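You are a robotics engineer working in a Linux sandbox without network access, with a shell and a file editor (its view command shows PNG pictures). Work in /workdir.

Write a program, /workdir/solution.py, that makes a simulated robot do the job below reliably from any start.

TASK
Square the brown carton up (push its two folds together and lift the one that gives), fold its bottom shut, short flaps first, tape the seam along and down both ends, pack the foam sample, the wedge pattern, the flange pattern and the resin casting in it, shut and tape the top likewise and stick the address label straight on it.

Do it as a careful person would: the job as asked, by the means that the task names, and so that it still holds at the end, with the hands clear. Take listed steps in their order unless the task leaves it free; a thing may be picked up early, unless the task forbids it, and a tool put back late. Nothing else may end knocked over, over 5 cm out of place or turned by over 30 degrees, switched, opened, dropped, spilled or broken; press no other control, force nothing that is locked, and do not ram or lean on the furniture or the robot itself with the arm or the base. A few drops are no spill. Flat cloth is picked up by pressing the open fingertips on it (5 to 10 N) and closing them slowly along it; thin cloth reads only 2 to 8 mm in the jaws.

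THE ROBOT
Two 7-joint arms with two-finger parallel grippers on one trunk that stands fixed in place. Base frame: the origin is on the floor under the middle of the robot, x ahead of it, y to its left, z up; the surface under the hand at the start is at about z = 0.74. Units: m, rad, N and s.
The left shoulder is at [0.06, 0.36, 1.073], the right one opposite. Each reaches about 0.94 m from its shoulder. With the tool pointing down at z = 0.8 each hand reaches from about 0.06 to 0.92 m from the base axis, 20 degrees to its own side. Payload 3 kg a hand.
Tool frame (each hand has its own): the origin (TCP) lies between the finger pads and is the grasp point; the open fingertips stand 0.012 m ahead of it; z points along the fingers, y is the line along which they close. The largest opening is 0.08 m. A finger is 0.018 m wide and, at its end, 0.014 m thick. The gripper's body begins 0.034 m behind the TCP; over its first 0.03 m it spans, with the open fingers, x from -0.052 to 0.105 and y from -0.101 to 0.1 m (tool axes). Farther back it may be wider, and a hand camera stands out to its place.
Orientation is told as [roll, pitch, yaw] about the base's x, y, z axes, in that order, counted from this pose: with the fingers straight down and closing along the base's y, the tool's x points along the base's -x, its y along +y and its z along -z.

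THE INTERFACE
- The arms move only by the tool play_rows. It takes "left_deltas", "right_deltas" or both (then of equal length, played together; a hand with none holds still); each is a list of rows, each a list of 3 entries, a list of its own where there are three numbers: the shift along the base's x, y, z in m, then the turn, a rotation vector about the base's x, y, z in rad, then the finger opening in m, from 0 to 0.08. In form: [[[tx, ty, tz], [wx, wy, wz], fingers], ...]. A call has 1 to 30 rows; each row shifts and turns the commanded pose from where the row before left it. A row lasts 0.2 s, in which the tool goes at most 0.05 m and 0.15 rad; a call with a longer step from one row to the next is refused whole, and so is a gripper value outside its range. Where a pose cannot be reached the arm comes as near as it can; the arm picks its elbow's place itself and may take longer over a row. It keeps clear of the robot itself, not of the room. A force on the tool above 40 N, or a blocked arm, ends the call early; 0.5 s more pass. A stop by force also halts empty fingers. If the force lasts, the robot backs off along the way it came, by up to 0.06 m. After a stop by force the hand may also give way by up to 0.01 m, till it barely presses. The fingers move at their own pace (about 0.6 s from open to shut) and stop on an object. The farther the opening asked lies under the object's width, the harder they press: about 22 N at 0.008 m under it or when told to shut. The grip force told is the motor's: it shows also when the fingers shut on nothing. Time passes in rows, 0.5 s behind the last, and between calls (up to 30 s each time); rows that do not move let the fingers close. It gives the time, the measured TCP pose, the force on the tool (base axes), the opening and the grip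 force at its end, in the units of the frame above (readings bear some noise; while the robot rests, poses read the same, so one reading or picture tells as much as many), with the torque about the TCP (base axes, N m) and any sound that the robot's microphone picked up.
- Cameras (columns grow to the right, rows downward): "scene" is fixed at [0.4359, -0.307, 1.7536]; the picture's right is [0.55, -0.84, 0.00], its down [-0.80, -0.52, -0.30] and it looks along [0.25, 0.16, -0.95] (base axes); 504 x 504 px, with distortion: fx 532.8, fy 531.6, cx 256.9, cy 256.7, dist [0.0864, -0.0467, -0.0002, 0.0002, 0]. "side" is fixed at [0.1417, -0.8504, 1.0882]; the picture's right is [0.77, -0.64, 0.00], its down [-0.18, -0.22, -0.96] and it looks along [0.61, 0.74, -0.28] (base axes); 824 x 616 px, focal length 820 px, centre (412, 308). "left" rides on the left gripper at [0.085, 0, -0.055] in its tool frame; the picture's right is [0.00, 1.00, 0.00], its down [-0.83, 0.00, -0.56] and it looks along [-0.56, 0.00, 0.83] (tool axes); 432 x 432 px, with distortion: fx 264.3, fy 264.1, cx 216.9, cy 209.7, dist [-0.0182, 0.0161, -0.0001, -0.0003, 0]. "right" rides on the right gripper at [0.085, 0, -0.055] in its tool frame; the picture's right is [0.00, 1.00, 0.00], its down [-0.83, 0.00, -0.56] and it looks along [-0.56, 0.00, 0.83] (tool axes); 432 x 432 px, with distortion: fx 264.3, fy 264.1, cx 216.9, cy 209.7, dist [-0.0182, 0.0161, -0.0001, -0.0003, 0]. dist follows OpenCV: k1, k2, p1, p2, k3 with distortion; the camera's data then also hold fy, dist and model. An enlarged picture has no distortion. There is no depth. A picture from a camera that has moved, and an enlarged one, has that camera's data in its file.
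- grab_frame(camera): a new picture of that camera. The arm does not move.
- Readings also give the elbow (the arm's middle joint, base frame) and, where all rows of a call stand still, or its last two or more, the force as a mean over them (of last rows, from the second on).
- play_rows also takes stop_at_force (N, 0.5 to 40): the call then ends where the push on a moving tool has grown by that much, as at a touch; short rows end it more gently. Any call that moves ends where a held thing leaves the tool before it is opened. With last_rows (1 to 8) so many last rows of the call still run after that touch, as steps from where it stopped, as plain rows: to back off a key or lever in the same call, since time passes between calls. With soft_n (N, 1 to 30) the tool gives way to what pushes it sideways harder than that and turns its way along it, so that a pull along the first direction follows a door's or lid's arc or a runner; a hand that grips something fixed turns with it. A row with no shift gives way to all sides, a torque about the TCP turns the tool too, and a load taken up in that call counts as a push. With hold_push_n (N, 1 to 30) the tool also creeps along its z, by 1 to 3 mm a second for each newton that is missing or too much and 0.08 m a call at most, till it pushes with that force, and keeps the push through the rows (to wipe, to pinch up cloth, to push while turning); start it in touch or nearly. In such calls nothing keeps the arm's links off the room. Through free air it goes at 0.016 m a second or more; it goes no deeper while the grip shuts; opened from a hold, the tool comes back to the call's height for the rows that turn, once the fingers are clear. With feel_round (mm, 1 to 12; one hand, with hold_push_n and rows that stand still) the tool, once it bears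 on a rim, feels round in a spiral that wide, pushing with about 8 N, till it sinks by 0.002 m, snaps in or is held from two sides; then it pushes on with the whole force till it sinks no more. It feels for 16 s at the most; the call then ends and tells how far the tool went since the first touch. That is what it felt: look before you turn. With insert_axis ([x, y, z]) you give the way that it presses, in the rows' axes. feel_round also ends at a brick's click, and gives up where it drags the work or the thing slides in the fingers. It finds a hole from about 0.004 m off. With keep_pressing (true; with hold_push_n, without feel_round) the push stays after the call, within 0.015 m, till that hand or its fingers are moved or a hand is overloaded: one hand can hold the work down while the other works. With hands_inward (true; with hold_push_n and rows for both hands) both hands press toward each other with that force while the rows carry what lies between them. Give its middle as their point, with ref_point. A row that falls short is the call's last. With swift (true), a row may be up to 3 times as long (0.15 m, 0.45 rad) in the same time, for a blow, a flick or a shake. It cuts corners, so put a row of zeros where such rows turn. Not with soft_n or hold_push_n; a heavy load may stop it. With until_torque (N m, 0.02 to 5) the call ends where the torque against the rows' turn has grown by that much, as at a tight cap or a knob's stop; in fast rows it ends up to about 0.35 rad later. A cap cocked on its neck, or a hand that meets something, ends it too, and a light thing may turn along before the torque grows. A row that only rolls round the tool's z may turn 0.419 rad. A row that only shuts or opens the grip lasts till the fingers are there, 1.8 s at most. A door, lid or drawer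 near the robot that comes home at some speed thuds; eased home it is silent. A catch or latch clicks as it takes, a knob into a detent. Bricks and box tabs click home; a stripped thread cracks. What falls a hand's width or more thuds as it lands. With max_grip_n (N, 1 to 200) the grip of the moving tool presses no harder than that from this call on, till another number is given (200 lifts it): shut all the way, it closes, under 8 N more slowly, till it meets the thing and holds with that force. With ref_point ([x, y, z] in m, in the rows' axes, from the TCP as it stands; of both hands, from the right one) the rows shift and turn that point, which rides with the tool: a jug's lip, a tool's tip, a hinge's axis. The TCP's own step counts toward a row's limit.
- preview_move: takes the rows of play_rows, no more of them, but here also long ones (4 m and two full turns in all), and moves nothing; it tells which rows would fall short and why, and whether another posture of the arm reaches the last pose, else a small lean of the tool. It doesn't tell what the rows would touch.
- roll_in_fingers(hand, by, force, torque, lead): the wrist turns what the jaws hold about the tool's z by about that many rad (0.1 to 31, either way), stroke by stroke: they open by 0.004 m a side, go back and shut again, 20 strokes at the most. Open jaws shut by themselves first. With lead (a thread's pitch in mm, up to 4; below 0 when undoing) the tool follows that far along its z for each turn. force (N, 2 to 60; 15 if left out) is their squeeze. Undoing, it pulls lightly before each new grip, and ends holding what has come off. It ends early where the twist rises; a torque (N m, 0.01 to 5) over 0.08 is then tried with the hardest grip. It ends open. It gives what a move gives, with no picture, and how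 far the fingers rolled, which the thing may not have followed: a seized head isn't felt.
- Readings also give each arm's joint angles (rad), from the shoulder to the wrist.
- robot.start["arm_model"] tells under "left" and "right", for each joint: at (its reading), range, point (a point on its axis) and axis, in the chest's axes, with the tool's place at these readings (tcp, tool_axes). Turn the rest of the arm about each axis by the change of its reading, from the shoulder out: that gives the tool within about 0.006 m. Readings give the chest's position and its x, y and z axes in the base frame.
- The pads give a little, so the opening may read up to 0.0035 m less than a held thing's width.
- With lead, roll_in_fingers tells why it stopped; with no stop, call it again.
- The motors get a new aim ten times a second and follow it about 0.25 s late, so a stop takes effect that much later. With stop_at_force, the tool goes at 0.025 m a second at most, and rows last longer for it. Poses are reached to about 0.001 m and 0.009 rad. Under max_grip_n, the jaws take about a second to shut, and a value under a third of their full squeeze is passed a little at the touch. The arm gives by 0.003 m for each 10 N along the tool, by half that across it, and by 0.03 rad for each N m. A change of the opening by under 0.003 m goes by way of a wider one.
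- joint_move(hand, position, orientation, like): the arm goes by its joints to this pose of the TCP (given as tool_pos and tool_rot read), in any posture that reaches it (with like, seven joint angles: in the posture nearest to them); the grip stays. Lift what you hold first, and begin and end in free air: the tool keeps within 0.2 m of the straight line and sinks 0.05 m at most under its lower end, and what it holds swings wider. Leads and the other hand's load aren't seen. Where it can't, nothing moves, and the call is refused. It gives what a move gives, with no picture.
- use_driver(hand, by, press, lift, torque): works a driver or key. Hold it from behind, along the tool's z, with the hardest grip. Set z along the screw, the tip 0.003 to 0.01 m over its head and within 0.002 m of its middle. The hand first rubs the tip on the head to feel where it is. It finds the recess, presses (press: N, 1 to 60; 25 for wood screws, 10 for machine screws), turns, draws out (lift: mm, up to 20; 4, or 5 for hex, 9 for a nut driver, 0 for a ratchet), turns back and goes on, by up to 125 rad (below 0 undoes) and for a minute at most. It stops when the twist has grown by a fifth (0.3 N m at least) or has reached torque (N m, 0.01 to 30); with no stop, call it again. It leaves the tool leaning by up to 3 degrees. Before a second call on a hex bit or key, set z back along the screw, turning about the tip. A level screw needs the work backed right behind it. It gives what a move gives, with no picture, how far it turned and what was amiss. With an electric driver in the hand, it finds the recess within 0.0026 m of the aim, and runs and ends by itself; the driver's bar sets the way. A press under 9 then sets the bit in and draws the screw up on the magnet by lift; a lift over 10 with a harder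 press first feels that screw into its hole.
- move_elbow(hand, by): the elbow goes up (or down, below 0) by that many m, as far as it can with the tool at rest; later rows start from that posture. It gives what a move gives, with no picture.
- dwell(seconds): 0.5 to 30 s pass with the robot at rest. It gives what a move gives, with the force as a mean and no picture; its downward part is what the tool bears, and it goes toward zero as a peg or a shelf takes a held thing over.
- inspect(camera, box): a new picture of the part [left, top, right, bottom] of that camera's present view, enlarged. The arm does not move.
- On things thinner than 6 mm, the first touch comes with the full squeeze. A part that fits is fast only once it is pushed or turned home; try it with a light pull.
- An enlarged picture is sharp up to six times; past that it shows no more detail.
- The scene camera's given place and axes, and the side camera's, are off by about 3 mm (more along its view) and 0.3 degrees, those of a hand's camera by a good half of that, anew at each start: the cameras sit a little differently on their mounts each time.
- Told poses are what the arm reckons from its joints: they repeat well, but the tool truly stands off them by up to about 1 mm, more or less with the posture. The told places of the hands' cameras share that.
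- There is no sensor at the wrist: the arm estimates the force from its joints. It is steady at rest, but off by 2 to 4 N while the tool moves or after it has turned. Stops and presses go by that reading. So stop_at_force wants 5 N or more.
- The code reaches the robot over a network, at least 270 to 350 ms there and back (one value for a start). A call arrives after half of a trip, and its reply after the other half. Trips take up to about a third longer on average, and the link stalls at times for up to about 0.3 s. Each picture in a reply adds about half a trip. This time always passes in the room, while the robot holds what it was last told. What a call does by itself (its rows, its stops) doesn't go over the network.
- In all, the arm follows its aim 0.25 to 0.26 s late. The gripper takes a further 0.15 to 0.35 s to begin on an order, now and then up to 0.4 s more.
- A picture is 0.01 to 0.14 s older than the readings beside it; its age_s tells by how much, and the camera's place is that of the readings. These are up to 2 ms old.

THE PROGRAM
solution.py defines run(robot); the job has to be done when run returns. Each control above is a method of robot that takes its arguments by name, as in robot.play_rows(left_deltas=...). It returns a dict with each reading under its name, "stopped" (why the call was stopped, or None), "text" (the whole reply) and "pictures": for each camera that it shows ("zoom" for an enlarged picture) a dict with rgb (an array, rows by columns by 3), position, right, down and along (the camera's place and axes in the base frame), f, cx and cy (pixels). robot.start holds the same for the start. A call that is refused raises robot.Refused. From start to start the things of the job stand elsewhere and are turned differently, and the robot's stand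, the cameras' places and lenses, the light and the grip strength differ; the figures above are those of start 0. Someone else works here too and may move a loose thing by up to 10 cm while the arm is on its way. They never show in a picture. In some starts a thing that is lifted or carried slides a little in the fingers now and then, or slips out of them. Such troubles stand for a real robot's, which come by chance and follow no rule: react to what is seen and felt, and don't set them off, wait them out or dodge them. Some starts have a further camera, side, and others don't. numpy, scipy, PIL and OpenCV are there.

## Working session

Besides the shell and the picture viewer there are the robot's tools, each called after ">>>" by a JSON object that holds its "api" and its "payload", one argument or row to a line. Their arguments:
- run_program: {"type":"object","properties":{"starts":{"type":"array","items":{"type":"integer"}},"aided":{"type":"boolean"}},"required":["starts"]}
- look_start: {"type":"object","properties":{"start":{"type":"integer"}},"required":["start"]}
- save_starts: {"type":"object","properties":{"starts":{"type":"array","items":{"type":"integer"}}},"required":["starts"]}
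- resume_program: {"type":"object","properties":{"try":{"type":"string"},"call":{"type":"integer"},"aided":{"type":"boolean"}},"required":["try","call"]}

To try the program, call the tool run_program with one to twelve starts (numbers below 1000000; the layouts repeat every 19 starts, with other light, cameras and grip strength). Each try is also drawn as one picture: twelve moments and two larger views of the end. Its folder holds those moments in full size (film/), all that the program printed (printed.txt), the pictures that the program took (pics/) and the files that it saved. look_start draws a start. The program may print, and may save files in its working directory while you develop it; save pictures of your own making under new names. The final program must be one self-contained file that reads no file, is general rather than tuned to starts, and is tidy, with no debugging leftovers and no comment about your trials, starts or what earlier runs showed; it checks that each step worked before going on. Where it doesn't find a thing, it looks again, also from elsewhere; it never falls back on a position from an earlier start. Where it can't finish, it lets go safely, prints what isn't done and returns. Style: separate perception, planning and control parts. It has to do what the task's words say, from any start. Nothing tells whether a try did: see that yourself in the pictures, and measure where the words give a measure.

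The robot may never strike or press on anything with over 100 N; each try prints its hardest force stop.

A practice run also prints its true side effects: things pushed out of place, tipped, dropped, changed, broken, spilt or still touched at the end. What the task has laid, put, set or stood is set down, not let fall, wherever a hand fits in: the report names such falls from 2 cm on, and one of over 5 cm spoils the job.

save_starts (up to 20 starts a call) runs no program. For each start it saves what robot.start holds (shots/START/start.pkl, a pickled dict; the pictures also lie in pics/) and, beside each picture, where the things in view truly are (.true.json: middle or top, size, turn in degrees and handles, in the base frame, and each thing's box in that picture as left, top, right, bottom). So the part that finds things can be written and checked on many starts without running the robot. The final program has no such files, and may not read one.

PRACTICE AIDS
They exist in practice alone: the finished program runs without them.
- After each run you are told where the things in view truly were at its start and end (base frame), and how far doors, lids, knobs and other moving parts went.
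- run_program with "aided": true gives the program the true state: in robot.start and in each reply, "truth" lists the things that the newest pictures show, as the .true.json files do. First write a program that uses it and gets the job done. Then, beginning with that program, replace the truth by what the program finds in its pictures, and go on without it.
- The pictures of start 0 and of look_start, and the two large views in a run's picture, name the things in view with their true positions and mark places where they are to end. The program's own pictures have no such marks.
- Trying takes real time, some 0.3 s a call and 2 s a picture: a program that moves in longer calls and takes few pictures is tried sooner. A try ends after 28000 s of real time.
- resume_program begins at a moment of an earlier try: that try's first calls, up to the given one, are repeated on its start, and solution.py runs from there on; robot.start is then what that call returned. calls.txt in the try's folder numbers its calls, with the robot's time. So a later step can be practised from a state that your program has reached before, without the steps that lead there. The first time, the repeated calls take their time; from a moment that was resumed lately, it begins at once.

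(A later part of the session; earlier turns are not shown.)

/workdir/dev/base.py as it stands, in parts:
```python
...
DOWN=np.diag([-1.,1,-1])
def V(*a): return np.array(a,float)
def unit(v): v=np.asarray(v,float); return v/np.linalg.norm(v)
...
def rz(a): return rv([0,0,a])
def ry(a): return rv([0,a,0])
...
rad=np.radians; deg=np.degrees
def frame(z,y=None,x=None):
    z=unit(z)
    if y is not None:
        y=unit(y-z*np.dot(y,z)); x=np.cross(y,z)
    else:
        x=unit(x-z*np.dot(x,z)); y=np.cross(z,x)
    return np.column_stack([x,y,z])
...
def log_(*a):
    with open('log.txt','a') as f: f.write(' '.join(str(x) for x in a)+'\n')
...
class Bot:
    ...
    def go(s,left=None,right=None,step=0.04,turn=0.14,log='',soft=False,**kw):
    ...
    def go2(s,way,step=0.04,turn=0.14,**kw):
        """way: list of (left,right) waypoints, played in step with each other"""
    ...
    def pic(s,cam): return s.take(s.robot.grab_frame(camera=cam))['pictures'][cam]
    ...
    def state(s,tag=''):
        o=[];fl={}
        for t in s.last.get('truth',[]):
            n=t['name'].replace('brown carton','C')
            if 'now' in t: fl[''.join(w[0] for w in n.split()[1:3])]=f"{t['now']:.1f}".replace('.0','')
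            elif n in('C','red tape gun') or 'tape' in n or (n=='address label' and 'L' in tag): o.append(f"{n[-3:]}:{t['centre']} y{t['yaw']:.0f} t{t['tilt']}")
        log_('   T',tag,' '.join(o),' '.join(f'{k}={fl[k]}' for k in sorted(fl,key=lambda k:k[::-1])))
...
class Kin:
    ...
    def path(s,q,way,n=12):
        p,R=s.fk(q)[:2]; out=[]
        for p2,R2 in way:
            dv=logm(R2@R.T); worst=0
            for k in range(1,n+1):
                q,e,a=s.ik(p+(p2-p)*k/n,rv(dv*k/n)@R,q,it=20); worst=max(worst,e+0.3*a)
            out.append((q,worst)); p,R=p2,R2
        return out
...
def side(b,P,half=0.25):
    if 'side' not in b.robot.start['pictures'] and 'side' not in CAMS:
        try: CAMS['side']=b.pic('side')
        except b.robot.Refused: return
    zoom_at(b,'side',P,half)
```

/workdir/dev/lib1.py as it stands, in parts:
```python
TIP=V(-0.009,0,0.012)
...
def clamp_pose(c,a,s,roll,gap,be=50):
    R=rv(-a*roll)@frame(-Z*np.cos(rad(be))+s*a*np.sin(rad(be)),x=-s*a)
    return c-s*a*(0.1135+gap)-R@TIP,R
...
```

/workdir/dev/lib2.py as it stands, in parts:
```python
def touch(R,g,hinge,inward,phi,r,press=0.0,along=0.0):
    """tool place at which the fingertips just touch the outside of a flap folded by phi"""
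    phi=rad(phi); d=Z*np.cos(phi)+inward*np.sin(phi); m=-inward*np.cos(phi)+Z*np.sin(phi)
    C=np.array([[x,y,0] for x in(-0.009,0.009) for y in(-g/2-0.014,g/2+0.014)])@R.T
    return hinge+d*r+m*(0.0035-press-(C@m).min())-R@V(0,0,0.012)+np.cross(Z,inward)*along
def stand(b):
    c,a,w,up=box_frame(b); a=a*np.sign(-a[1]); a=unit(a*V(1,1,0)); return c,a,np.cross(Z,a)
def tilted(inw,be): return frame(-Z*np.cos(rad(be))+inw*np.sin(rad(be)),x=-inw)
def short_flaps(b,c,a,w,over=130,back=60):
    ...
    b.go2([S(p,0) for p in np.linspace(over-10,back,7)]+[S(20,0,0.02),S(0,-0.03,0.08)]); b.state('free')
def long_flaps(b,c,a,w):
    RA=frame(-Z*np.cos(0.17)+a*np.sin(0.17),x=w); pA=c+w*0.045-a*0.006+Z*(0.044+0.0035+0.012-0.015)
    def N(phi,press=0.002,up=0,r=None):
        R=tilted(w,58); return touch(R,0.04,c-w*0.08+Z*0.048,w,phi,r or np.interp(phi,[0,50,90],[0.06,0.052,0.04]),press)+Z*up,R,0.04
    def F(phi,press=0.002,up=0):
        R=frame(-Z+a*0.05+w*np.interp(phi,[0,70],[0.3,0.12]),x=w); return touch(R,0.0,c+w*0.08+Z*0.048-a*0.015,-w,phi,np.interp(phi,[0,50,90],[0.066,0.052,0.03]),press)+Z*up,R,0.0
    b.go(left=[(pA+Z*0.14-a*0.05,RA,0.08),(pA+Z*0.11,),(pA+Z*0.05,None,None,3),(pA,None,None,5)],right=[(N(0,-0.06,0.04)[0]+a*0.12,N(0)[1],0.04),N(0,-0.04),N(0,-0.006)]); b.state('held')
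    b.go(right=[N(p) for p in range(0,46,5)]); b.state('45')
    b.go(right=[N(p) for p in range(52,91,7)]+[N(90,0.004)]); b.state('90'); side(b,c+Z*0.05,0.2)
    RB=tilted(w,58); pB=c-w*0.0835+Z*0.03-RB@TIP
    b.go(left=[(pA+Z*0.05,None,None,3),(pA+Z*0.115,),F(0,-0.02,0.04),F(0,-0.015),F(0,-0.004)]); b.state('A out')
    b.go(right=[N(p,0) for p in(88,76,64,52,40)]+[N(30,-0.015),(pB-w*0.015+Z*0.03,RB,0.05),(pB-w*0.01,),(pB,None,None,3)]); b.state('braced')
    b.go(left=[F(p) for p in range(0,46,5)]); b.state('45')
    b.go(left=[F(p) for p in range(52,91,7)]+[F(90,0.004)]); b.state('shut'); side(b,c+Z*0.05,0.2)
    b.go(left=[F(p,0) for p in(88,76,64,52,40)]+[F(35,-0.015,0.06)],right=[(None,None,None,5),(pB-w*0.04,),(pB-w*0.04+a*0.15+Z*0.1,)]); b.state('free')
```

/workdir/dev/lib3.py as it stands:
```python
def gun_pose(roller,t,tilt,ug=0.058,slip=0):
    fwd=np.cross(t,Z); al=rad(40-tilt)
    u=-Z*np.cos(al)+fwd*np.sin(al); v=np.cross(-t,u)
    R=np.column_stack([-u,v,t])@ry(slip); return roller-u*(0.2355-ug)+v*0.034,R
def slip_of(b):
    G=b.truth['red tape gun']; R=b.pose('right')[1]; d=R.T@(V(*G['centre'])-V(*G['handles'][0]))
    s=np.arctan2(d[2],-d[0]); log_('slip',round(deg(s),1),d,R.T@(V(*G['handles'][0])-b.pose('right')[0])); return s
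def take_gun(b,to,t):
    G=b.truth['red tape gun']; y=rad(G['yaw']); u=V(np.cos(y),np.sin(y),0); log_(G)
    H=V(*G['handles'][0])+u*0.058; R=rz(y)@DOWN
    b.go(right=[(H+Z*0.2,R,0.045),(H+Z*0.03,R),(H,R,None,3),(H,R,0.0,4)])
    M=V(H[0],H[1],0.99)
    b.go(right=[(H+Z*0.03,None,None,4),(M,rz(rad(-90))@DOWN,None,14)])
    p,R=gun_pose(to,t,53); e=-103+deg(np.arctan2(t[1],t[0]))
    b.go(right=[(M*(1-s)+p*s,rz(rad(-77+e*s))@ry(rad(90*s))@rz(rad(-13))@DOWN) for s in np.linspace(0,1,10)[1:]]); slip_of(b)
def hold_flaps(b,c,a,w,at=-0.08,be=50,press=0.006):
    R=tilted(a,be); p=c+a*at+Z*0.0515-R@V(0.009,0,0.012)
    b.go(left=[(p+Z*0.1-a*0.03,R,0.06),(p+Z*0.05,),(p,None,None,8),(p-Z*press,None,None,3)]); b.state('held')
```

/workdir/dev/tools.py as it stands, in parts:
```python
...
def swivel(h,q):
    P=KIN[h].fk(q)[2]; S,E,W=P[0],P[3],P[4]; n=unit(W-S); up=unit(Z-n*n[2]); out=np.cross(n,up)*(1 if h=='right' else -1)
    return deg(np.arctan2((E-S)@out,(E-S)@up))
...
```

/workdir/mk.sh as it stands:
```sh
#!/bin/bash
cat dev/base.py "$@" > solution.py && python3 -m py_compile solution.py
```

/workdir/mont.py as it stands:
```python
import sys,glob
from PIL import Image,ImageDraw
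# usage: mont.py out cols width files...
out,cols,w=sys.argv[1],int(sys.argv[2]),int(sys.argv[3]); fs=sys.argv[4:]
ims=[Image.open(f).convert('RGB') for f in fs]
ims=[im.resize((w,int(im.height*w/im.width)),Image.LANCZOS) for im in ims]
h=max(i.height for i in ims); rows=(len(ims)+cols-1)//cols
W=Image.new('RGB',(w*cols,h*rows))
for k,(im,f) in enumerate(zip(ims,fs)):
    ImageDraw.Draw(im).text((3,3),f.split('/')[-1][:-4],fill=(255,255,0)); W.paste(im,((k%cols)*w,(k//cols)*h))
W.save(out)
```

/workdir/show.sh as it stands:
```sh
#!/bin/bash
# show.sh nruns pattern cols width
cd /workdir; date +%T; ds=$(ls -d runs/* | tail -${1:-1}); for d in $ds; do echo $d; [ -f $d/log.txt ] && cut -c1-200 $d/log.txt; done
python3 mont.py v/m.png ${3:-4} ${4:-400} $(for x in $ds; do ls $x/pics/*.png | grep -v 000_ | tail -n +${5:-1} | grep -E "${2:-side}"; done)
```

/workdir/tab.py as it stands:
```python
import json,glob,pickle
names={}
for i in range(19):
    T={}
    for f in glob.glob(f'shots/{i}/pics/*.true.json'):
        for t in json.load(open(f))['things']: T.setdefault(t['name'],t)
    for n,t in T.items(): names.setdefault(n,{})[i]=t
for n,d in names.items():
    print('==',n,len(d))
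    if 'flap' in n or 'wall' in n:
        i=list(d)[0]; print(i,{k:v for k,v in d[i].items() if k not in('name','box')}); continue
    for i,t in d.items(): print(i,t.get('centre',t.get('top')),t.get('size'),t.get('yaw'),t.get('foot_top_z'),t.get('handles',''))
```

View /workdir/v/m.png

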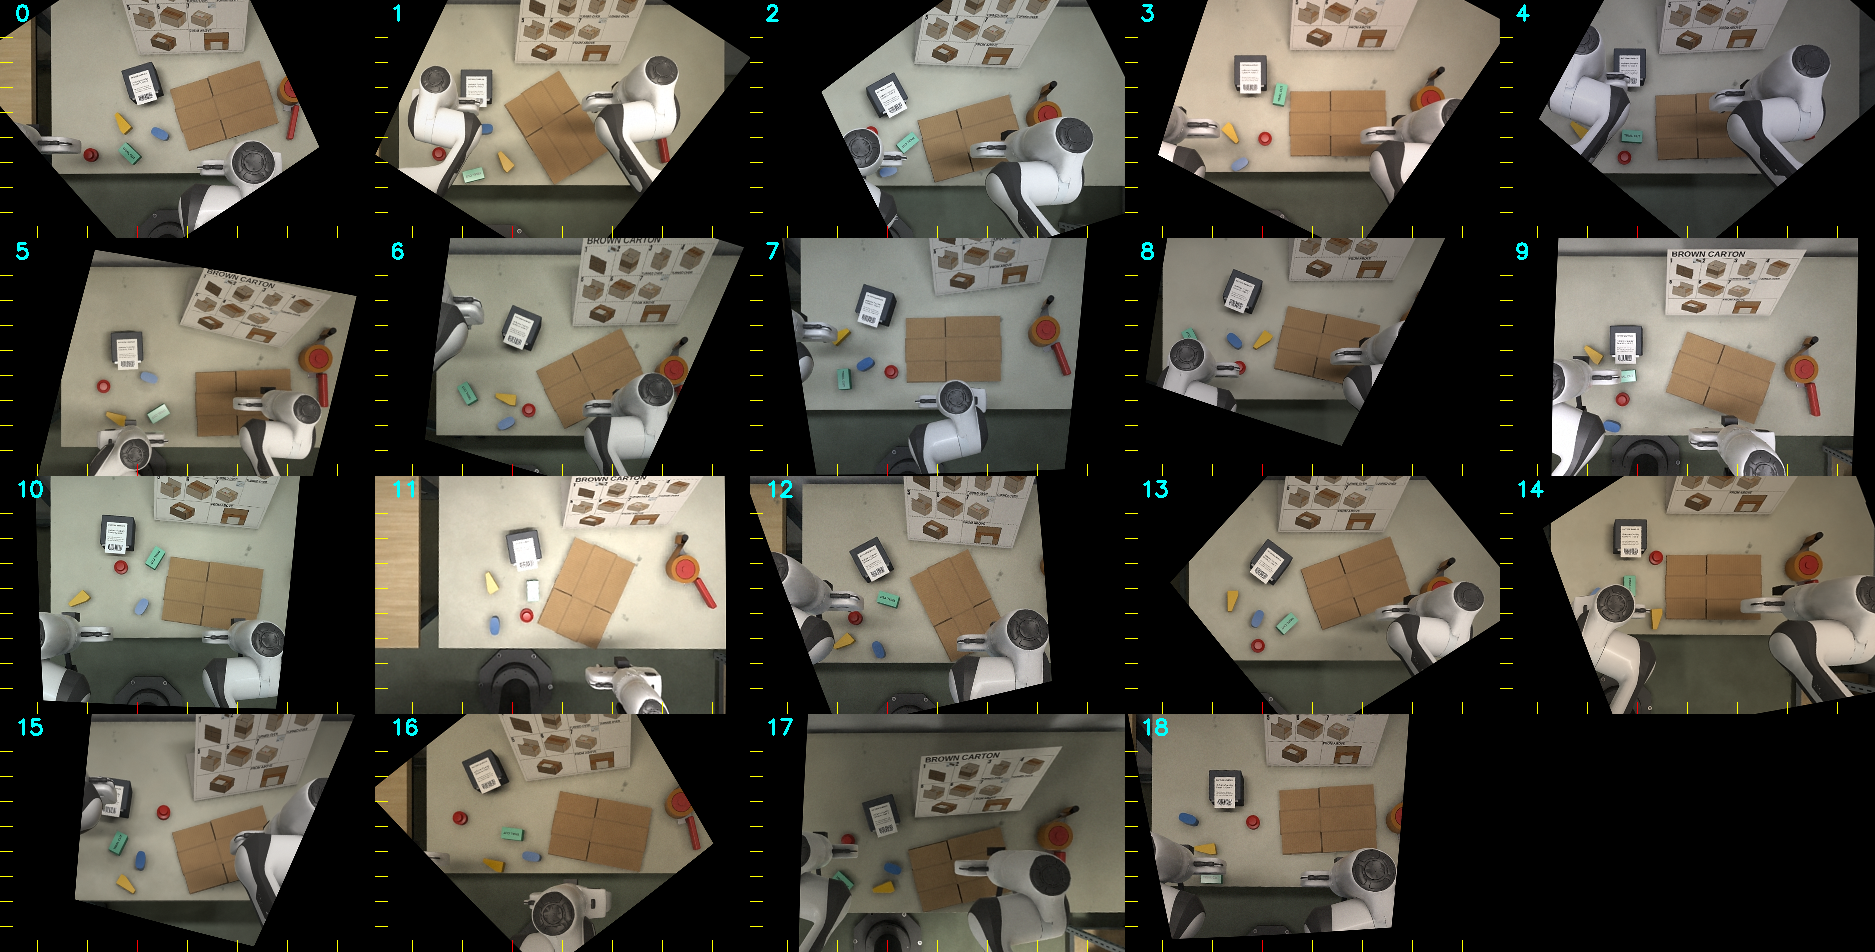

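```bash
cd /workdir
python3 - <<'E'
s=open('dev/lib3.py').read()
i=s.index("    M=V(H[0],H[1],0.99)"); j=s.index("def hold_flaps")
s=s[:i]+'''    way=gun_way(H,to,t); b.go(right=[(H+Z*0.03,None,None,4)]+way[:1],log='lift'); b.go(right=way[1:],log='up')
def gun_way(H,to,t):
    M=V(0.58,-0.47,0.99); p,R=gun_pose(to,t,53); e=180+deg(np.arctan2(t[1],t[0]))
    return [(M,rz(rad(87))@DOWN,None,14)]+[(M*(1-s)+p*s,rz(rad(100+(e-100)*s*s))@ry(rad(90*s))@rz(rad(-13))@DOWN) for s in np.linspace(0,1,10)[1:]]
'''+s[j:]
open('dev/lib3.py','w').write(s)
E
cat > /tmp/t.py <<'E'
import sys; sys.path.insert(0,'dev')
from tools import *
exec(open('dev/lib3.py').read())
a=V(np.cos(rad(-100)),np.sin(rad(-100)),0); w=np.cross(Z,a); c=V(0.58,-0.15,0.92)
way=[(V(0.66,-0.68,0.77),rz(0.2)@DOWN)]+[x[:2] for x in gun_way(None,c+a*0.15-Z*0.03,w)]
way+=[gun_pose(P,w,t) for P,t in[(c+a*0.125-Z*0.045,40),(c+a*0.11+Z*0.012,35),(c+Z*0.012,10),(c-a*0.11+Z*0.012,-10),(c-a*0.125-Z*0.045,-30),(c-a*0.125-Z*0.045,0)]]
k=KIN['right']
for (q,e),(p,R) in zip(k.path(k.at,way),way): print(p,np.round(q,1),round(e,3),round(swivel('right',q)))
E
python3 /tmp/t.py
```

```text
[ 0.66 -0.68  0.77] [-0.4  0.8 -0.1  1.6  0.2  0.7 -0.8] 0.0 -6
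[ 0.58 -0.47  0.99] [-0.3  0.1  0.1  2.2 -0.   0.9 -1.7] 0.0 0
[ 0.5757 -0.4589  0.9973] [-0.3  0.   0.1  2.3 -0.2  0.8 -1.5] 0.0 0
[ 0.5714 -0.4477  1.0045] [-0.3 -0.   0.2  2.3 -0.5  0.8 -1.4] 0.0 0
[ 0.5671 -0.4366  1.0118] [-0.3 -0.1  0.2  2.4 -0.7  0.8 -1.2] 0.0 -1
[ 0.5628 -0.4254  1.019 ] [-0.2 -0.1  0.3  2.4 -1.   0.8 -1. ] 0.0 -2
[ 0.5585 -0.4143  1.0263] [-0.3 -0.2  0.3  2.5 -1.2  0.7 -0.9] 0.0 -3
[ 0.5542 -0.4031  1.0335] [-0.3 -0.2  0.3  2.6 -1.6  0.7 -0.7] 0.0 -4
[ 0.5499 -0.392   1.0408] [-0.3 -0.3  0.3  2.6 -2.   0.7 -0.5] 0.0 -5
[ 0.5456 -0.3808  1.048 ] [-0.3 -0.3  0.3  2.7 -2.4  0.7 -0.1] 0.0 -6
[ 0.5413 -0.3697  1.0553] [-0.2 -0.3  0.3  2.8 -2.9  0.9  0.2] 0.0 -6
[ 0.5524 -0.3066  1.0525] [-0.2 -0.3  0.5  2.8 -2.6  0.9 -0.2] 0.0 -7
[ 0.5577 -0.2764  1.1118] [-0.2 -0.4  0.5  2.7 -2.5  0.8 -0.4] 0.0 -12
[ 0.5903 -0.0916  1.1027] [-0.2 -0.   0.9  2.4 -2.1  1.1 -1.2] 0.0 -1
[0.6189 0.0707 1.0721] [ 0.2  0.5  0.8  2.  -2.2  1.4 -1.7] 0.0 21
[0.6287 0.1259 0.9677] [ 0.4  0.8  0.6  1.7 -2.2  1.5 -2. ] 0.0 23
[0.617  0.0598 1.0328] [ 0.3  0.5  0.6  2.  -2.1  1.4 -1.5] 0.0 15
```

```bash
cd /workdir; python3 - <<'E'
s=open('dev/lib3.py').read()
s=s.replace("p,R=gun_pose(to,t,53); e=180+deg(np.arctan2(t[1],t[0]))","t=rz(rad(-14))@t; p,R=gun_pose(to,t,53); e=180+deg(np.arctan2(t[1],t[0]))")
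open('dev/lib3.py','w').write(s)
s=open('dev/lib2.py').read()
s=s[:s.index('def long_flaps')]+'''def stretch(h,p,R):
    S=V(0.06,0.36 if h=='left' else -0.36,1.073); z=R[:,2]; d=p-0.21*z-S; return np.linalg.norm(d-0.088*unit(d-z*(d@z)))
def long_flaps(b,c,a,w):
    pA=c+w*0.045+Z*(0.044+0.0035+0.012-0.013)
    for k in np.arange(0,0.3,0.03):
        RA=frame(-Z+a*k,x=w)
        if stretch('left',pA+Z*0.115,RA)<0.705: break
    def N(phi,press=0.002,up=0):
        R=tilted(w,58); return touch(R,0.04,c-w*0.08+Z*0.048,w,phi,np.interp(phi,[0,50,90],[0.062,0.052,0.044]),press)+Z*up,R,0.04
    def F(phi,press=0.002,up=0):
        R=frame(-Z+a*0.05+w*np.interp(phi,[0,80],[lean,0.0]),x=w); return touch(R,0.0,c+w*0.08+Z*0.048,-w,phi,np.interp(phi,[0,50,90],[0.06,0.051,0.044]),press)+Z*up,R,0.0
    for lean in np.arange(0,0.5,0.03):
        if stretch('left',*F(0,-0.015,0.04)[:2])<0.708: break
    log_('lean',k,lean)
    b.go(left=[(pA+Z*0.14-a*0.05,RA,0.08),(pA+Z*0.11,),(pA+Z*0.05,None,None,3),(pA,None,None,5)],right=[(N(0,-0.06,0.04)[0]+a*0.12,N(0)[1],0.04),N(0,-0.04),N(0,-0.006)]); b.state('held')
    b.go(right=[N(p) for p in list(range(0,46,5))+list(range(52,91,7))]+[N(90,0.004)]); b.state('90')
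    RB=tilted(w,58); pB=c-w*0.0835+Z*0.03-RB@TIP
    b.go(left=[(pA+Z*0.05,None,None,3),(pA+Z*0.115,),F(0,-0.015,0.04),F(0,-0.015),F(0,-0.004)])
    b.go(right=[N(p,0) for p in(88,76,64,52,40)]+[N(30,-0.015),(pB-w*0.015+Z*0.03,RB,0.05),(pB-w*0.01,),(pB,None,None,3)]); b.state('braced')
    b.go(left=[F(p) for p in list(range(0,46,5))+list(range(52,91,7))]+[F(90,0.003)]); b.state('shut')
    b.go(left=[F(p,0) for p in(88,76,64,52,40)]+[F(35,-0.015,0.06)],right=[(None,None,None,5),(pB-w*0.04,),(pB-w*0.04+a*0.15+Z*0.1,)]); b.state('free')
def shift(b,c,a,to,yaw,roll=20,dz=0.01):
    a2=V(np.cos(yaw),np.sin(yaw),0); c=c+Z*dz; to=V(*to,c[2])
    P=lambda p,a,gap,g=None:[clamp_pose(p,a,s,rad(roll),gap)+(g,) for s in(1,-1)]
    b.go2([P(c,a,0.025,0.05),P(c,a,-0.004)+[7],P(c+Z*0.008,a,-0.004)+[2]]+[P((c*(1-k)+to*k)+Z*0.008,unit(a*(1-k)+a2*k),-0.004) for k in np.linspace(0,1,6)[1:]]+[P(to,a2,-0.004)+[3]],log='shift')
    b.go2([P(to,a2,0.006)+[3],P(to+Z*0.02,a2,0.04)]); b.state('free')
'''
open('dev/lib2.py','w').write(s)
E
cat > dev/e6.py <<'E'
def main(b,n):
    b.pic('scene'); c,a,w=stand(b)
    shift(b,c,a,(0.58,-0.15),rad(-100)); c,a,w=stand(b); log_(c,a)
    short_flaps(b,c,a,w,120); c,a,w=stand(b); b.showq=True
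    long_flaps(b,c,a,w); c,a,w=stand(b)
    top=c[2]+0.0515; E=c+a*0.1135; E[2]=top
    b.go(left=[(b.cmd['left'][0]+V(-0.05,0.1,0.03),)],right=[(V(0.55,-0.62,1.02),DOWN)]); b.pic('right')
    take_gun(b,E+a*0.06-Z*0.03,w)
    hold_flaps(b,c,a,w,at=-0.09,press=0.005)
    G=lambda P,t:gun_pose(P,w,t)
    b.go(right=[G(E+a*0.03-Z*0.045,42)]); 
    b.go(right=[G(E+a*0.009-Z*0.045,42)+(None,8)]); b.state('touch'); side(b,E,0.1)
    b.go(right=[G(E+a*0.009-Z*0.0,42)+(None,8)]); b.state('up'); side(b,E,0.1)
    b.go(right=[G(E+0.009*(a*np.cos(k)+Z*np.sin(k)),42-k*4)+(None,2) for k in np.linspace(0,np.pi/2,5)[1:]]+[G(E-a*0.04+Z*0.009,35)+(None,8)]); b.state('top'); side(b,E,0.1)
E
./mk.sh dev/lib1.py dev/lib2.py dev/lib3.py dev/e6.py
```

```text
(no output)
```

>>> {"api": "resume_program", "payload": {
  "try": "012_start3",
  "call": 16,
  "aided": true
}}

```text
start 3: the program ran to its end; ended at 138 s after 27 calls; force stops 0; side effects: parcel back bottom is still touched; parcel front bottom is still touched; tape gun is still touched; picture: runs/023_start3/film.png
truly, at the start (base frame, m): brown carton middle [0.65, -0.22, 0.742], turned -90.0 degrees; foam sample middle [0.761, -0.072, 0.755], turned -11.0 degrees; brown carton inside top [0.608, -0.22, 0.823], turned -90.0 degrees; wedge pattern middle [0.612, 0.115, 0.753], turned -134.0 degrees; flange pattern middle [0.59, -0.012, 0.755], turned 66.0 degrees; resin casting middle [0.489, 0.086, 0.757], turned 122.0 degrees; address label middle [0.805, 0.04, 0.815], turned -90.0 degrees; brown carton back bottom flap middle [0.561, -0.38, 0.751], turned to 0.0 degrees (shut 90.0, open 0.0); brown carton right bottom flap middle [0.565, -0.41, 0.745], turned to -0.0 degrees (shut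 90.0, open 0.0); brown carton back wall middle [0.65, -0.38, 0.751], turned to 178.0 degrees (shut 90.0, open 0.0); brown carton right wall middle [0.65, -0.41, 0.745], turned to 2.0 degrees (shut 90.0, open 0.0); brown carton front bottom flap middle [0.561, -0.22, 0.742], turned to 0.0 degrees (shut 90.0, open 0.0); brown carton left bottom flap middle [0.565, -0.19, 0.748], turned to 0.0 degrees (shut 90.0, open 0.0); brown carton back top flap middle [0.739, -0.38, 0.751], turned to 0.0 degrees (shut 90.0, open 0.0); brown carton right top flap middle [0.735, -0.41, 0.745], turned to -0.0 degrees (shut 90.0, open 0.0); brown carton left wall middle [0.65, -0.19, 0.748], turned to 2.0 degrees (shut 90.0, open 0.0)
truly, at the end (base frame, m): brown carton middle [0.501, -0.135, 0.869], turned -100.0 degrees; foam sample middle [0.761, -0.072, 0.755], turned -11.0 degrees; brown carton inside top [0.582, -0.149, 0.911], turned -100.0 degrees; flange pattern middle [0.56, 0.241, 0.755], turned 66.0 degrees; resin casting middle [0.489, 0.086, 0.757], turned 122.0 degrees; address label middle [0.805, 0.04, 0.815], turned -90.0 degrees; brown carton left bottom flap middle [0.592, -0.081, 0.913], turned to 89.7 degrees (shut 90.0, open 0.0); red tape gun middle [0.567, -0.26, 1.077], turned -41.0 degrees; brown carton left wall middle [0.6, -0.041, 0.869], turned to 88.4 degrees (shut 90.0, open 0.0); brown carton front bottom flap middle [0.541, -0.142, 0.917], turned to 90.0 degrees (shut 90.0, open 0.0); brown carton back bottom flap middle [0.621, -0.16, 0.917], turned to 89.9 degrees (shut 90.0, open 0.0); brown carton back wall middle [0.661, -0.167, 0.869], turned to 91.6 degrees (shut 90.0, open 0.0); brown carton left top flap middle [0.6, -0.041, 0.784],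 turned to 0.0 degrees (shut 90.0, open 0.0); brown carton right bottom flap middle [0.57, -0.222, 0.913], turned to 89.7 degrees (shut 90.0, open 0.0); brown carton front top flap middle [0.502, -0.135, 0.78], turned to 1.1 degrees (shut 90.0, open 0.0); brown carton back top flap middle [0.661, -0.167, 0.78], turned to 0.8 degrees (shut 90.0, open 0.0)
truly, parts that move: brown carton back bottom flap turns from 90 (shut) to 0 (open) degrees: 0 at the start, 0 to 90 on the way, 89.9 at the end; brown carton right bottom flap turns from 90 (shut) to 0 (open) degrees: -0 at the start, -0 to 116.4 on the way, 89.7 at the end; brown carton back wall turns from 90 (shut) to 0 (open) degrees: 178 at the start, 90.1 to 178 on the way, 91.6 at the end; brown carton right wall turns from 90 (shut) to 0 (open) degrees: 2 at the start, 2 to 89.9 on the way, 88.4 at the end; brown carton front bottom flap turns from 90 (shut) to 0 (open) degrees: 0 at the start, 0 to 90 on the way, 90 at the end; brown carton left bottom flap turns from 90 (shut) to 0 (open) degrees: 0 at the start, 0 to 114 on the way, 89.7 at the end; brown carton back top flap turns from 90 (shut) to 0 (open) degrees: 0 at the start, 0 to 1.9 on the way, 0.8 at the end; brown carton right top flap turns from 90 (shut) to 0 (open) degrees: -0 at the start, -0 to -0 on the way, -0 at the end
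```

```bash
cd /workdir; ./show.sh 1 'zoom' 3 600; tail -2 runs/023*/calls.txt
```

```text
06:36:13
runs/023_start3
[59] shift l p604,-23,880 e2.6,4.1,0.2 a6 F-1,9,5 M0.5,-0.3,-0.4 w49.8  
[59] shift r p559,-277,880 e0.4,-4.7,0.0 a9 F-2,-8,1 M-0.3,-0.1,0.0 w49.5  
[61]  l p610,17,900 e-0.0,0.9,-0.1 a6 F-4,-0,3 M0.3,-0.5,-0.2 w49.8  
[61]  r p551,-316,899 e-0.2,-0.0,-0.7 a6 F0,1,2 M-0.2,0.0,0.1 w49.5  
   T free C:[0.5, -0.136, 0.869] y-100 t90 bb=0 fb=0.2 lb=0 rb=-0 lt=0 rt=-0 bw=90.3 lw=89.7 rw=89.7
[ 0.5804 -0.1506  0.869 ] [-0.1736 -0.9848  0.    ]
[68]  l p563,-74,935 e-0.7,0.1,2.7 a4 F-1,-2,6 M0.0,-0.1,-0.0 w0.0  
[68]  r p539,-214,934 e0.8,2.5,1.6 a3 F-1,3,8 M-0.2,-0.1,-0.1 w0.0  
   T 90 C:[0.5, -0.134, 0.869] y-100 t90 bb=0 fb=0.2 lb=86.7 rb=88.3 lt=0 rt=-0 bw=90.5 lw=89.5 rw=89.5
[70]  l p562,-71,917 e-2.0,-1.1,1.5 a5 F-1,-4,3 M0.0,-0.2,0.0 w0.0  
[70]  r p538,-218,916 e0.6,3.1,0.9 a4 F0,6,6 M-0.2,-0.0,-0.1 w0.0  
   T 120 C:[0.5, -0.134, 0.869] y-100 t90 bb=0 fb=0.2 lb=114 rb=116.4 lt=0 rt=-0 bw=90.7 lw=89.3 rw=89.3
[73]  l p579,16,1054 e-0.2,2.3,-0.6 a5 F-0,0,-1 M0.0,-0.1,-0.1 w0.0  
[73]  r p523,-305,1053 e0.6,-0.0,-0.9 a8 F-2,-1,1 M-0.0,-0.1,-0.0 w0.0  
   T free C:[0.501, -0.134, 0.869] y-100 t90 bb=0 fb=0.2 lb=59 rb=59.8 lt=0 rt=-0 bw=90.8 lw=89.2 rw=89.2
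lean 0.0 0.21
[82]  l p625,-155,919 e-0.7,2.1,3.2 a4 F-4,0,13 M0.2,-0.6,-0.7 w80.0 q0.2,1.1,0.9,1.1,-0.8,1.3,-2.3 
[82]  r p479,-131,985 e0.2,0.3,-0.7 a8 F-0,-1,1 M0.1,0.1,-0.1 w40.0 q-0.9,-0.8,1.9,2.5,1.9,-0.2,-0.5 
   T held C:[0.501, -0.134, 0.869] y-100 t90 bb=0 fb=0.2 lb=99.5 rb=97.9 bt=0.6 lt=0 bw=91.9 lw=88.1 rw=88.1
[86]  r p537,-142,933 e1.0,-0.6,2.3 a9 F3,-0,8 M0.1,0.1,-0.1 w40.0 q-1.1,-1.2,1.9,2.4,2.1,0.1,-0.6 
   T 90 C:[0.501, -0.134, 0.869] y-100 t90 bb=0 fb=89.9 lb=100.1 rb=98.4 bt=0.7 ft=1.2 bw=92.1 lw=87.9 rw=87.9
[89]  l p673,-164,990 e-0.8,1.5,1.5 a2 F-2,-2,8 M0.2,-0.4,-0.7 w0.0 q0.2,1.0,0.9,1.0,-0.9,1.2,-2.3 
[92]  r p485,-132,897 e0.2,0.6,-0.7 a3 F-3,-0,1 M0.1,-0.0,-0.1 w50.0 q-0.9,-1.3,2.0,2.5,2.1,0.1,-0.4 
   T braced C:[0.501, -0.133, 0.869] y-100 t90 bb=2.5 fb=47.6 lb=88.7 rb=84.9 ft=0.3 lt=0 bw=92.3 lw=87.7 rw=87.7
[96]  l p616,-153,935 e-0.8,2.0,4.5 a3 F-2,1,14 M0.3,-0.3,-0.8 w0.0 q0.2,1.1,1.0,1.2,-0.8,1.3,-2.2 
   T shut C:[0.502, -0.134, 0.869] y-101 t90 bb=86.8 fb=45.1 lb=89.4 rb=89.6 bt=1.9 ft=0.7 bw=91.6 lw=88.4 rw=88.4
[100]  l p649,-159,1050 e-1.3,2.2,1.2 a5 F-3,-1,7 M0.2,-0.6,-0.6 w0.0 q0.2,1.0,1.0,1.0,-0.8,1.4,-2.3 
[100]  r p420,-272,998 e1.4,0.5,-0.1 a5 F-1,-0,1 M-0.0,0.1,-0.1 w50.0 q-0.6,-1.2,1.6,2.9,2.1,0.3,-0.7 
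   T free C:[0.501, -0.134, 0.869] y-100 t90 bb=43.1 fb=45.1 lb=88.2 rb=88.1 bt=1.4 rt=-0 bw=91.6 lw=88.4 rw=88.4
[103]  l p599,-59,1080 e-1.0,1.5,1.4 a5 F-2,-1,8 M0.2,-0.4,-0.7 w0.0 q-0.3,0.7,1.2,1.6,-0.7,1.2,-2.3 
[103]  r p552,-619,1019 e1.5,0.6,-0.7 a6 F-1,1,-0 M-0.1,-0.1,0.0 w50.0 q-2.3,-0.8,1.6,2.1,0.8,1.2,-1.0 
{'name': 'red tape gun', 'centre': [0.694, -0.656, 0.769], 'size': [0.307, 0.125, 0.058], 'yaw': 10.0, 'tilt': 0, 'foot_top_z': [0.74, 0.798], 'handles': [[0.605, -0.689, 0.769]]}
[108]  r p663,-678,769 e1.1,1.0,-0.2 a8 F-1,2,5 M0.1,-0.0,-0.0 w22.0 q-2.8,-1.2,2.1,1.6,1.2,1.1,-1.2 
[113] lift r p580,-470,989 e0.3,0.4,-1.3 a9 F1,2,-4 M-0.6,0.0,0.3 w22.0 q-1.9,-0.6,1.6,2.2,0.7,1.0,-2.2 
[118] up r p521,-386,1056 e-0.4,1.7,0.2 a13 F3,2,-5 M0.2,-0.1,-0.2 w22.0 q-2.3,0.5,2.4,2.9,-2.6,1.2,-0.4 
[125]  l p596,-56,935 e-1.1,2.0,4.7 a7 F-3,0,16 M0.5,-0.3,-0.2 w59.5 q-0.5,1.0,1.1,1.9,0.0,0.5,-1.4 
   T held C:[0.501, -0.135, 0.869] y-100 t90 gun:[0.522, -0.397, 1.019] y36 t97 bb=89.1 fb=89.3 lb=89.7 rb=89.7 ft=0.8 lt=0 bw=91.6 lw=88.4
[127]  r p549,-330,1052 e-0.4,1.5,-0.2 a4 F2,2,-7 M0.2,-0.4,-0.1 w22.0 q-2.3,0.4,2.4,2.8,-2.8,1.1,-0.4 
[129]  r p553,-311,1051 e0.1,-0.1,-0.7 a14 F2,-2,-5 M-0.5,0.0,-0.3 w22.0 q-2.2,0.3,2.4,2.8,-2.7,1.1,-0.4 
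   T touch C:[0.501, -0.135, 0.869] y-100 t90 gun:[0.555, -0.328, 1.018] y-2 t98 bb=89.6 fb=89.8 lb=89.7 rb=89.7 lt=0 bw=91.6 lw=88.4 rw=88.4
[133]  r p554,-309,1097 e0.7,1.4,-0.0 a6 F3,2,-5 M-0.0,-0.3,-0.4 w22.0 q-2.3,0.5,2.4,2.8,-2.7,1.0,-0.6 
   T up C:[0.501, -0.135, 0.869] y-100 t90 gun:[0.556, -0.326, 1.063] y4 t98 bb=89.7 fb=89.9 lb=89.7 rb=89.7 ft=1.1 lt=0 bw=91.6 lw=88.4
[138]  r p565,-239,1109 e-0.1,1.6,-0.7 a11 F2,2,-5 M0.2,-0.3,-0.1 w22.0 q-2.1,0.4,2.5,2.7,-2.5,1.1,-0.7 
   T top C:[0.501, -0.135, 0.869] y-100 t90 gun:[0.567, -0.26, 1.077] y-40 t98 bb=90 fb=90 lb=89.7 rb=89.7 ft=1.1 lt=0 bw=91.6 lw=88.4
wall 147.48131895065308
42 137.5 s play_rows
43 137.9 s inspect
```

View /workdir/v/m.png

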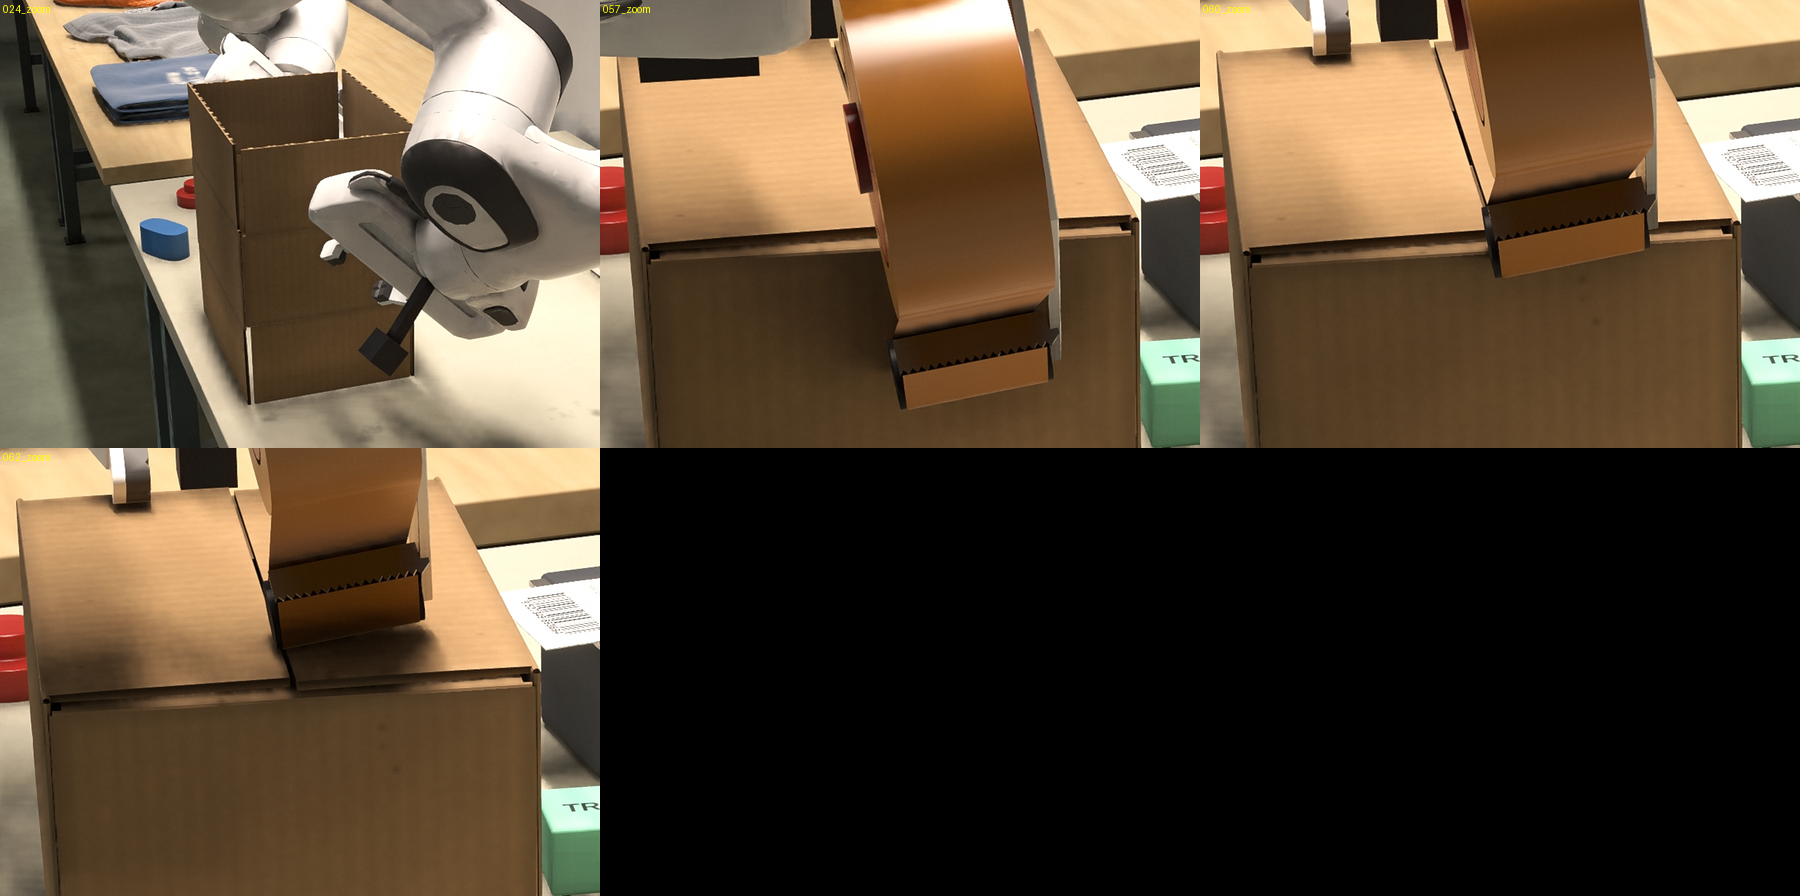

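```bash
cd /workdir; tail -12 runs/023*/calls.txt; cat > dev/e6.py <<'E'
def main(b,n):
    b.pic('scene'); c,a,w=stand(b); b.pic('right')
    top=c[2]+0.0515; E=c+a*0.1135; E[2]=top; sl=slip_of(b)
    G=lambda P,t:gun_pose(P,w,t,0.058,sl)
    b.go(right=[G(E+a*0.025-Z*0.045,42)+(None,3),(None,None,None,2)]); slip_of(b)
    for d in(0.008,0.002):
        b.go(right=[G(E+a*d-Z*0.045,42)+(None,4),(None,None,None,2)]); b.state('touch')
    side(b,E,0.1)
    b.go(right=[G(E+a*0.002-Z*0.005,42)+(None,8)]); b.state('up'); side(b,E,0.1)
    b.go(right=[G(E+0.002*(a*np.cos(k)+Z*np.sin(k)),42-k*4)+(None,2) for k in np.linspace(0,np.pi/2,5)[1:]]+[G(E-a*0.04-Z*0.002,25)+(None,8)]); b.state('top'); side(b,E,0.1)
E
./mk.sh dev/lib1.py dev/lib2.py dev/lib3.py dev/e6.py
```

```text
32 108.4 s play_rows
33 112.9 s play_rows
34 118.3 s play_rows
35 125.2 s play_rows
36 126.7 s play_rows
37 129.2 s play_rows
38 129.5 s grab_frame
39 130.0 s inspect
40 132.8 s play_rows
41 133.2 s inspect
42 137.5 s play_rows
43 137.9 s inspect
```

>>> {"api": "resume_program", "payload": {
  "try": "023_start3",
  "call": 36,
  "aided": true
}}

```text
start 3: the program ran to its end; ended at 142 s after 11 calls; force stops 0; side effects: parcel back bottom is still touched; parcel front bottom is still touched; tape gun is still touched; picture: runs/024_start3/film.png
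truly, at the start (base frame, m): brown carton middle [0.65, -0.22, 0.742], turned -90.0 degrees; foam sample middle [0.761, -0.072, 0.755], turned -11.0 degrees; brown carton inside top [0.608, -0.22, 0.823], turned -90.0 degrees; wedge pattern middle [0.612, 0.115, 0.753], turned -134.0 degrees; flange pattern middle [0.59, -0.012, 0.755], turned 66.0 degrees; resin casting middle [0.489, 0.086, 0.757], turned 122.0 degrees; address label middle [0.805, 0.04, 0.815], turned -90.0 degrees; brown carton back bottom flap middle [0.561, -0.38, 0.751], turned to 0.0 degrees (shut 90.0, open 0.0); brown carton right bottom flap middle [0.565, -0.41, 0.745], turned to -0.0 degrees (shut 90.0, open 0.0); brown carton back wall middle [0.65, -0.38, 0.751], turned to 178.0 degrees (shut 90.0, open 0.0); brown carton right wall middle [0.65, -0.41, 0.745], turned to 2.0 degrees (shut 90.0, open 0.0); brown carton front bottom flap middle [0.561, -0.22, 0.742], turned to 0.0 degrees (shut 90.0, open 0.0); brown carton left bottom flap middle [0.565, -0.19, 0.748], turned to 0.0 degrees (shut 90.0, open 0.0); brown carton back top flap middle [0.739, -0.38, 0.751], turned to 0.0 degrees (shut 90.0, open 0.0); brown carton right top flap middle [0.735, -0.41, 0.745], turned to -0.0 degrees (shut 90.0, open 0.0); brown carton left wall middle [0.65, -0.19, 0.748], turned to 2.0 degrees (shut 90.0, open 0.0)
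truly, at the end (base frame, m): brown carton middle [0.501, -0.134, 0.869], turned -100.0 degrees; foam sample middle [0.761, -0.072, 0.755], turned -11.0 degrees; flange pattern middle [0.56, 0.241, 0.755], turned 66.0 degrees; resin casting middle [0.489, 0.086, 0.757], turned 122.0 degrees; address label middle [0.805, 0.04, 0.815], turned -90.0 degrees; brown carton left bottom flap middle [0.592, -0.08, 0.913], turned to 89.7 degrees (shut 90.0, open 0.0); red tape gun middle [0.566, -0.244, 1.076], turned -95.0 degrees; brown carton left wall middle [0.6, -0.04, 0.869], turned to 88.4 degrees (shut 90.0, open 0.0); brown carton front bottom flap middle [0.541, -0.141, 0.917], turned to 90.0 degrees (shut 90.0, open 0.0); brown carton back bottom flap middle [0.621, -0.159, 0.917], turned to 90.0 degrees (shut 90.0, open 0.0); brown carton back wall middle [0.661, -0.166, 0.869], turned to 91.6 degrees (shut 90.0, open 0.0); brown carton left top flap middle [0.6, -0.04, 0.784], turned to 0.0 degrees (shut 90.0, open 0.0); brown carton right bottom flap middle [0.57, -0.22, 0.913], turned to 89.7 degrees (shut 90.0, open 0.0); brown carton front top flap middle [0.502, -0.135, 0.78], turned to 1.2 degrees (shut 90.0, open 0.0); brown carton back top flap middle [0.661, -0.166, 0.78], turned to 0.7 degrees (shut 90.0, open 0.0); brown carton right wall middle [0.562, -0.26, 0.869], turned to 88.4 degrees (shut 90.0, open 0.0)
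truly, parts that move: brown carton back bottom flap turns from 90 (shut) to 0 (open) degrees: 0 at the start, 0 to 90 on the way, 90 at the end; brown carton right bottom flap turns from 90 (shut) to 0 (open) degrees: -0 at the start, -0 to 116.4 on the way, 89.7 at the end; brown carton back wall turns from 90 (shut) to 0 (open) degrees: 178 at the start, 90.1 to 178 on the way, 91.6 at the end; brown carton right wall turns from 90 (shut) to 0 (open) degrees: 2 at the start, 2 to 89.9 on the way, 88.4 at the end; brown carton front bottom flap turns from 90 (shut) to 0 (open) degrees: 0 at the start, 0 to 90 on the way, 90 at the end; brown carton left bottom flap turns from 90 (shut) to 0 (open) degrees: 0 at the start, 0 to 114 on the way, 89.7 at the end; brown carton back top flap turns from 90 (shut) to 0 (open) degrees: 0 at the start, 0 to 1.9 on the way, 0.7 at the end; brown carton right top flap turns from 90 (shut) to 0 (open) degrees: -0 at the start, -0 to -0 on the way, -0 at the end
```

```bash
cd /workdir; ./show.sh 1 'zoom' 3 500; tail -2 runs/024*/calls.txt
```

```text
06:42:45
runs/024_start3
slip 1.4 [-0.0934  0.0165  0.0022] [ 0.0591  0.0004 -0.001 ]
[129]  r p549,-328,1052 e0.1,-0.2,0.3 a4 F3,2,-6 M0.1,-0.3,-0.2 w22.0  
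slip 0.8 [-0.0936  0.0175  0.0012] [ 0.0591 -0.0002 -0.0004]
[131]  r p552,-311,1052 e0.5,-0.5,0.4 a13 F3,1,-7 M-0.0,-0.3,-0.4 w22.0  
   T touch C:[0.5, -0.134, 0.869] y-100 t90 gun:[0.552, -0.328, 1.018] y16 t93 bb=89.6 fb=89.7 lb=89.7 rb=89.7 ft=1.4 lt=0 bw=91.7 lw=88.3 rw=88.3
[133]  r p553,-306,1051 e0.3,-1.6,-0.4 a21 F2,-2,-5 M-0.5,-0.1,-0.3 w22.2  
   > heard: rip
   T touch C:[0.5, -0.134, 0.869] y-100 t90 gun:[0.552, -0.324, 1.017] y-13 t92 bb=89.6 fb=89.7 lb=89.7 rb=89.7 ft=1.4 lt=0 bw=91.7 lw=88.3 rw=88.3
[137]  r p553,-306,1092 e0.1,-1.3,-0.1 a17 F3,-0,-6 M-0.4,-0.2,-0.3 w22.2  
   T up C:[0.5, -0.134, 0.869] y-100 t90 gun:[0.552, -0.324, 1.057] y-11 t92 bb=89.7 fb=89.9 lb=89.7 rb=89.7 bt=0.8 ft=1.1 lt=0 bw=91.7 lw=88.3
[141]  r p571,-212,1100 e1.0,-1.0,1.2 a24 F2,-3,-3 M-0.7,-0.2,-0.0 w26.0  
   > heard: rip, rip
   T top C:[0.501, -0.134, 0.869] y-100 t90 gun:[0.567, -0.245, 1.076] y-95 t92 bb=90 fb=90 lb=89.7 rb=89.7 bt=0.7 ft=1.2 lt=0 bw=91.6 lw=88.4
wall 63.86127257347107
46 141.4 s play_rows
47 141.8 s inspect
```

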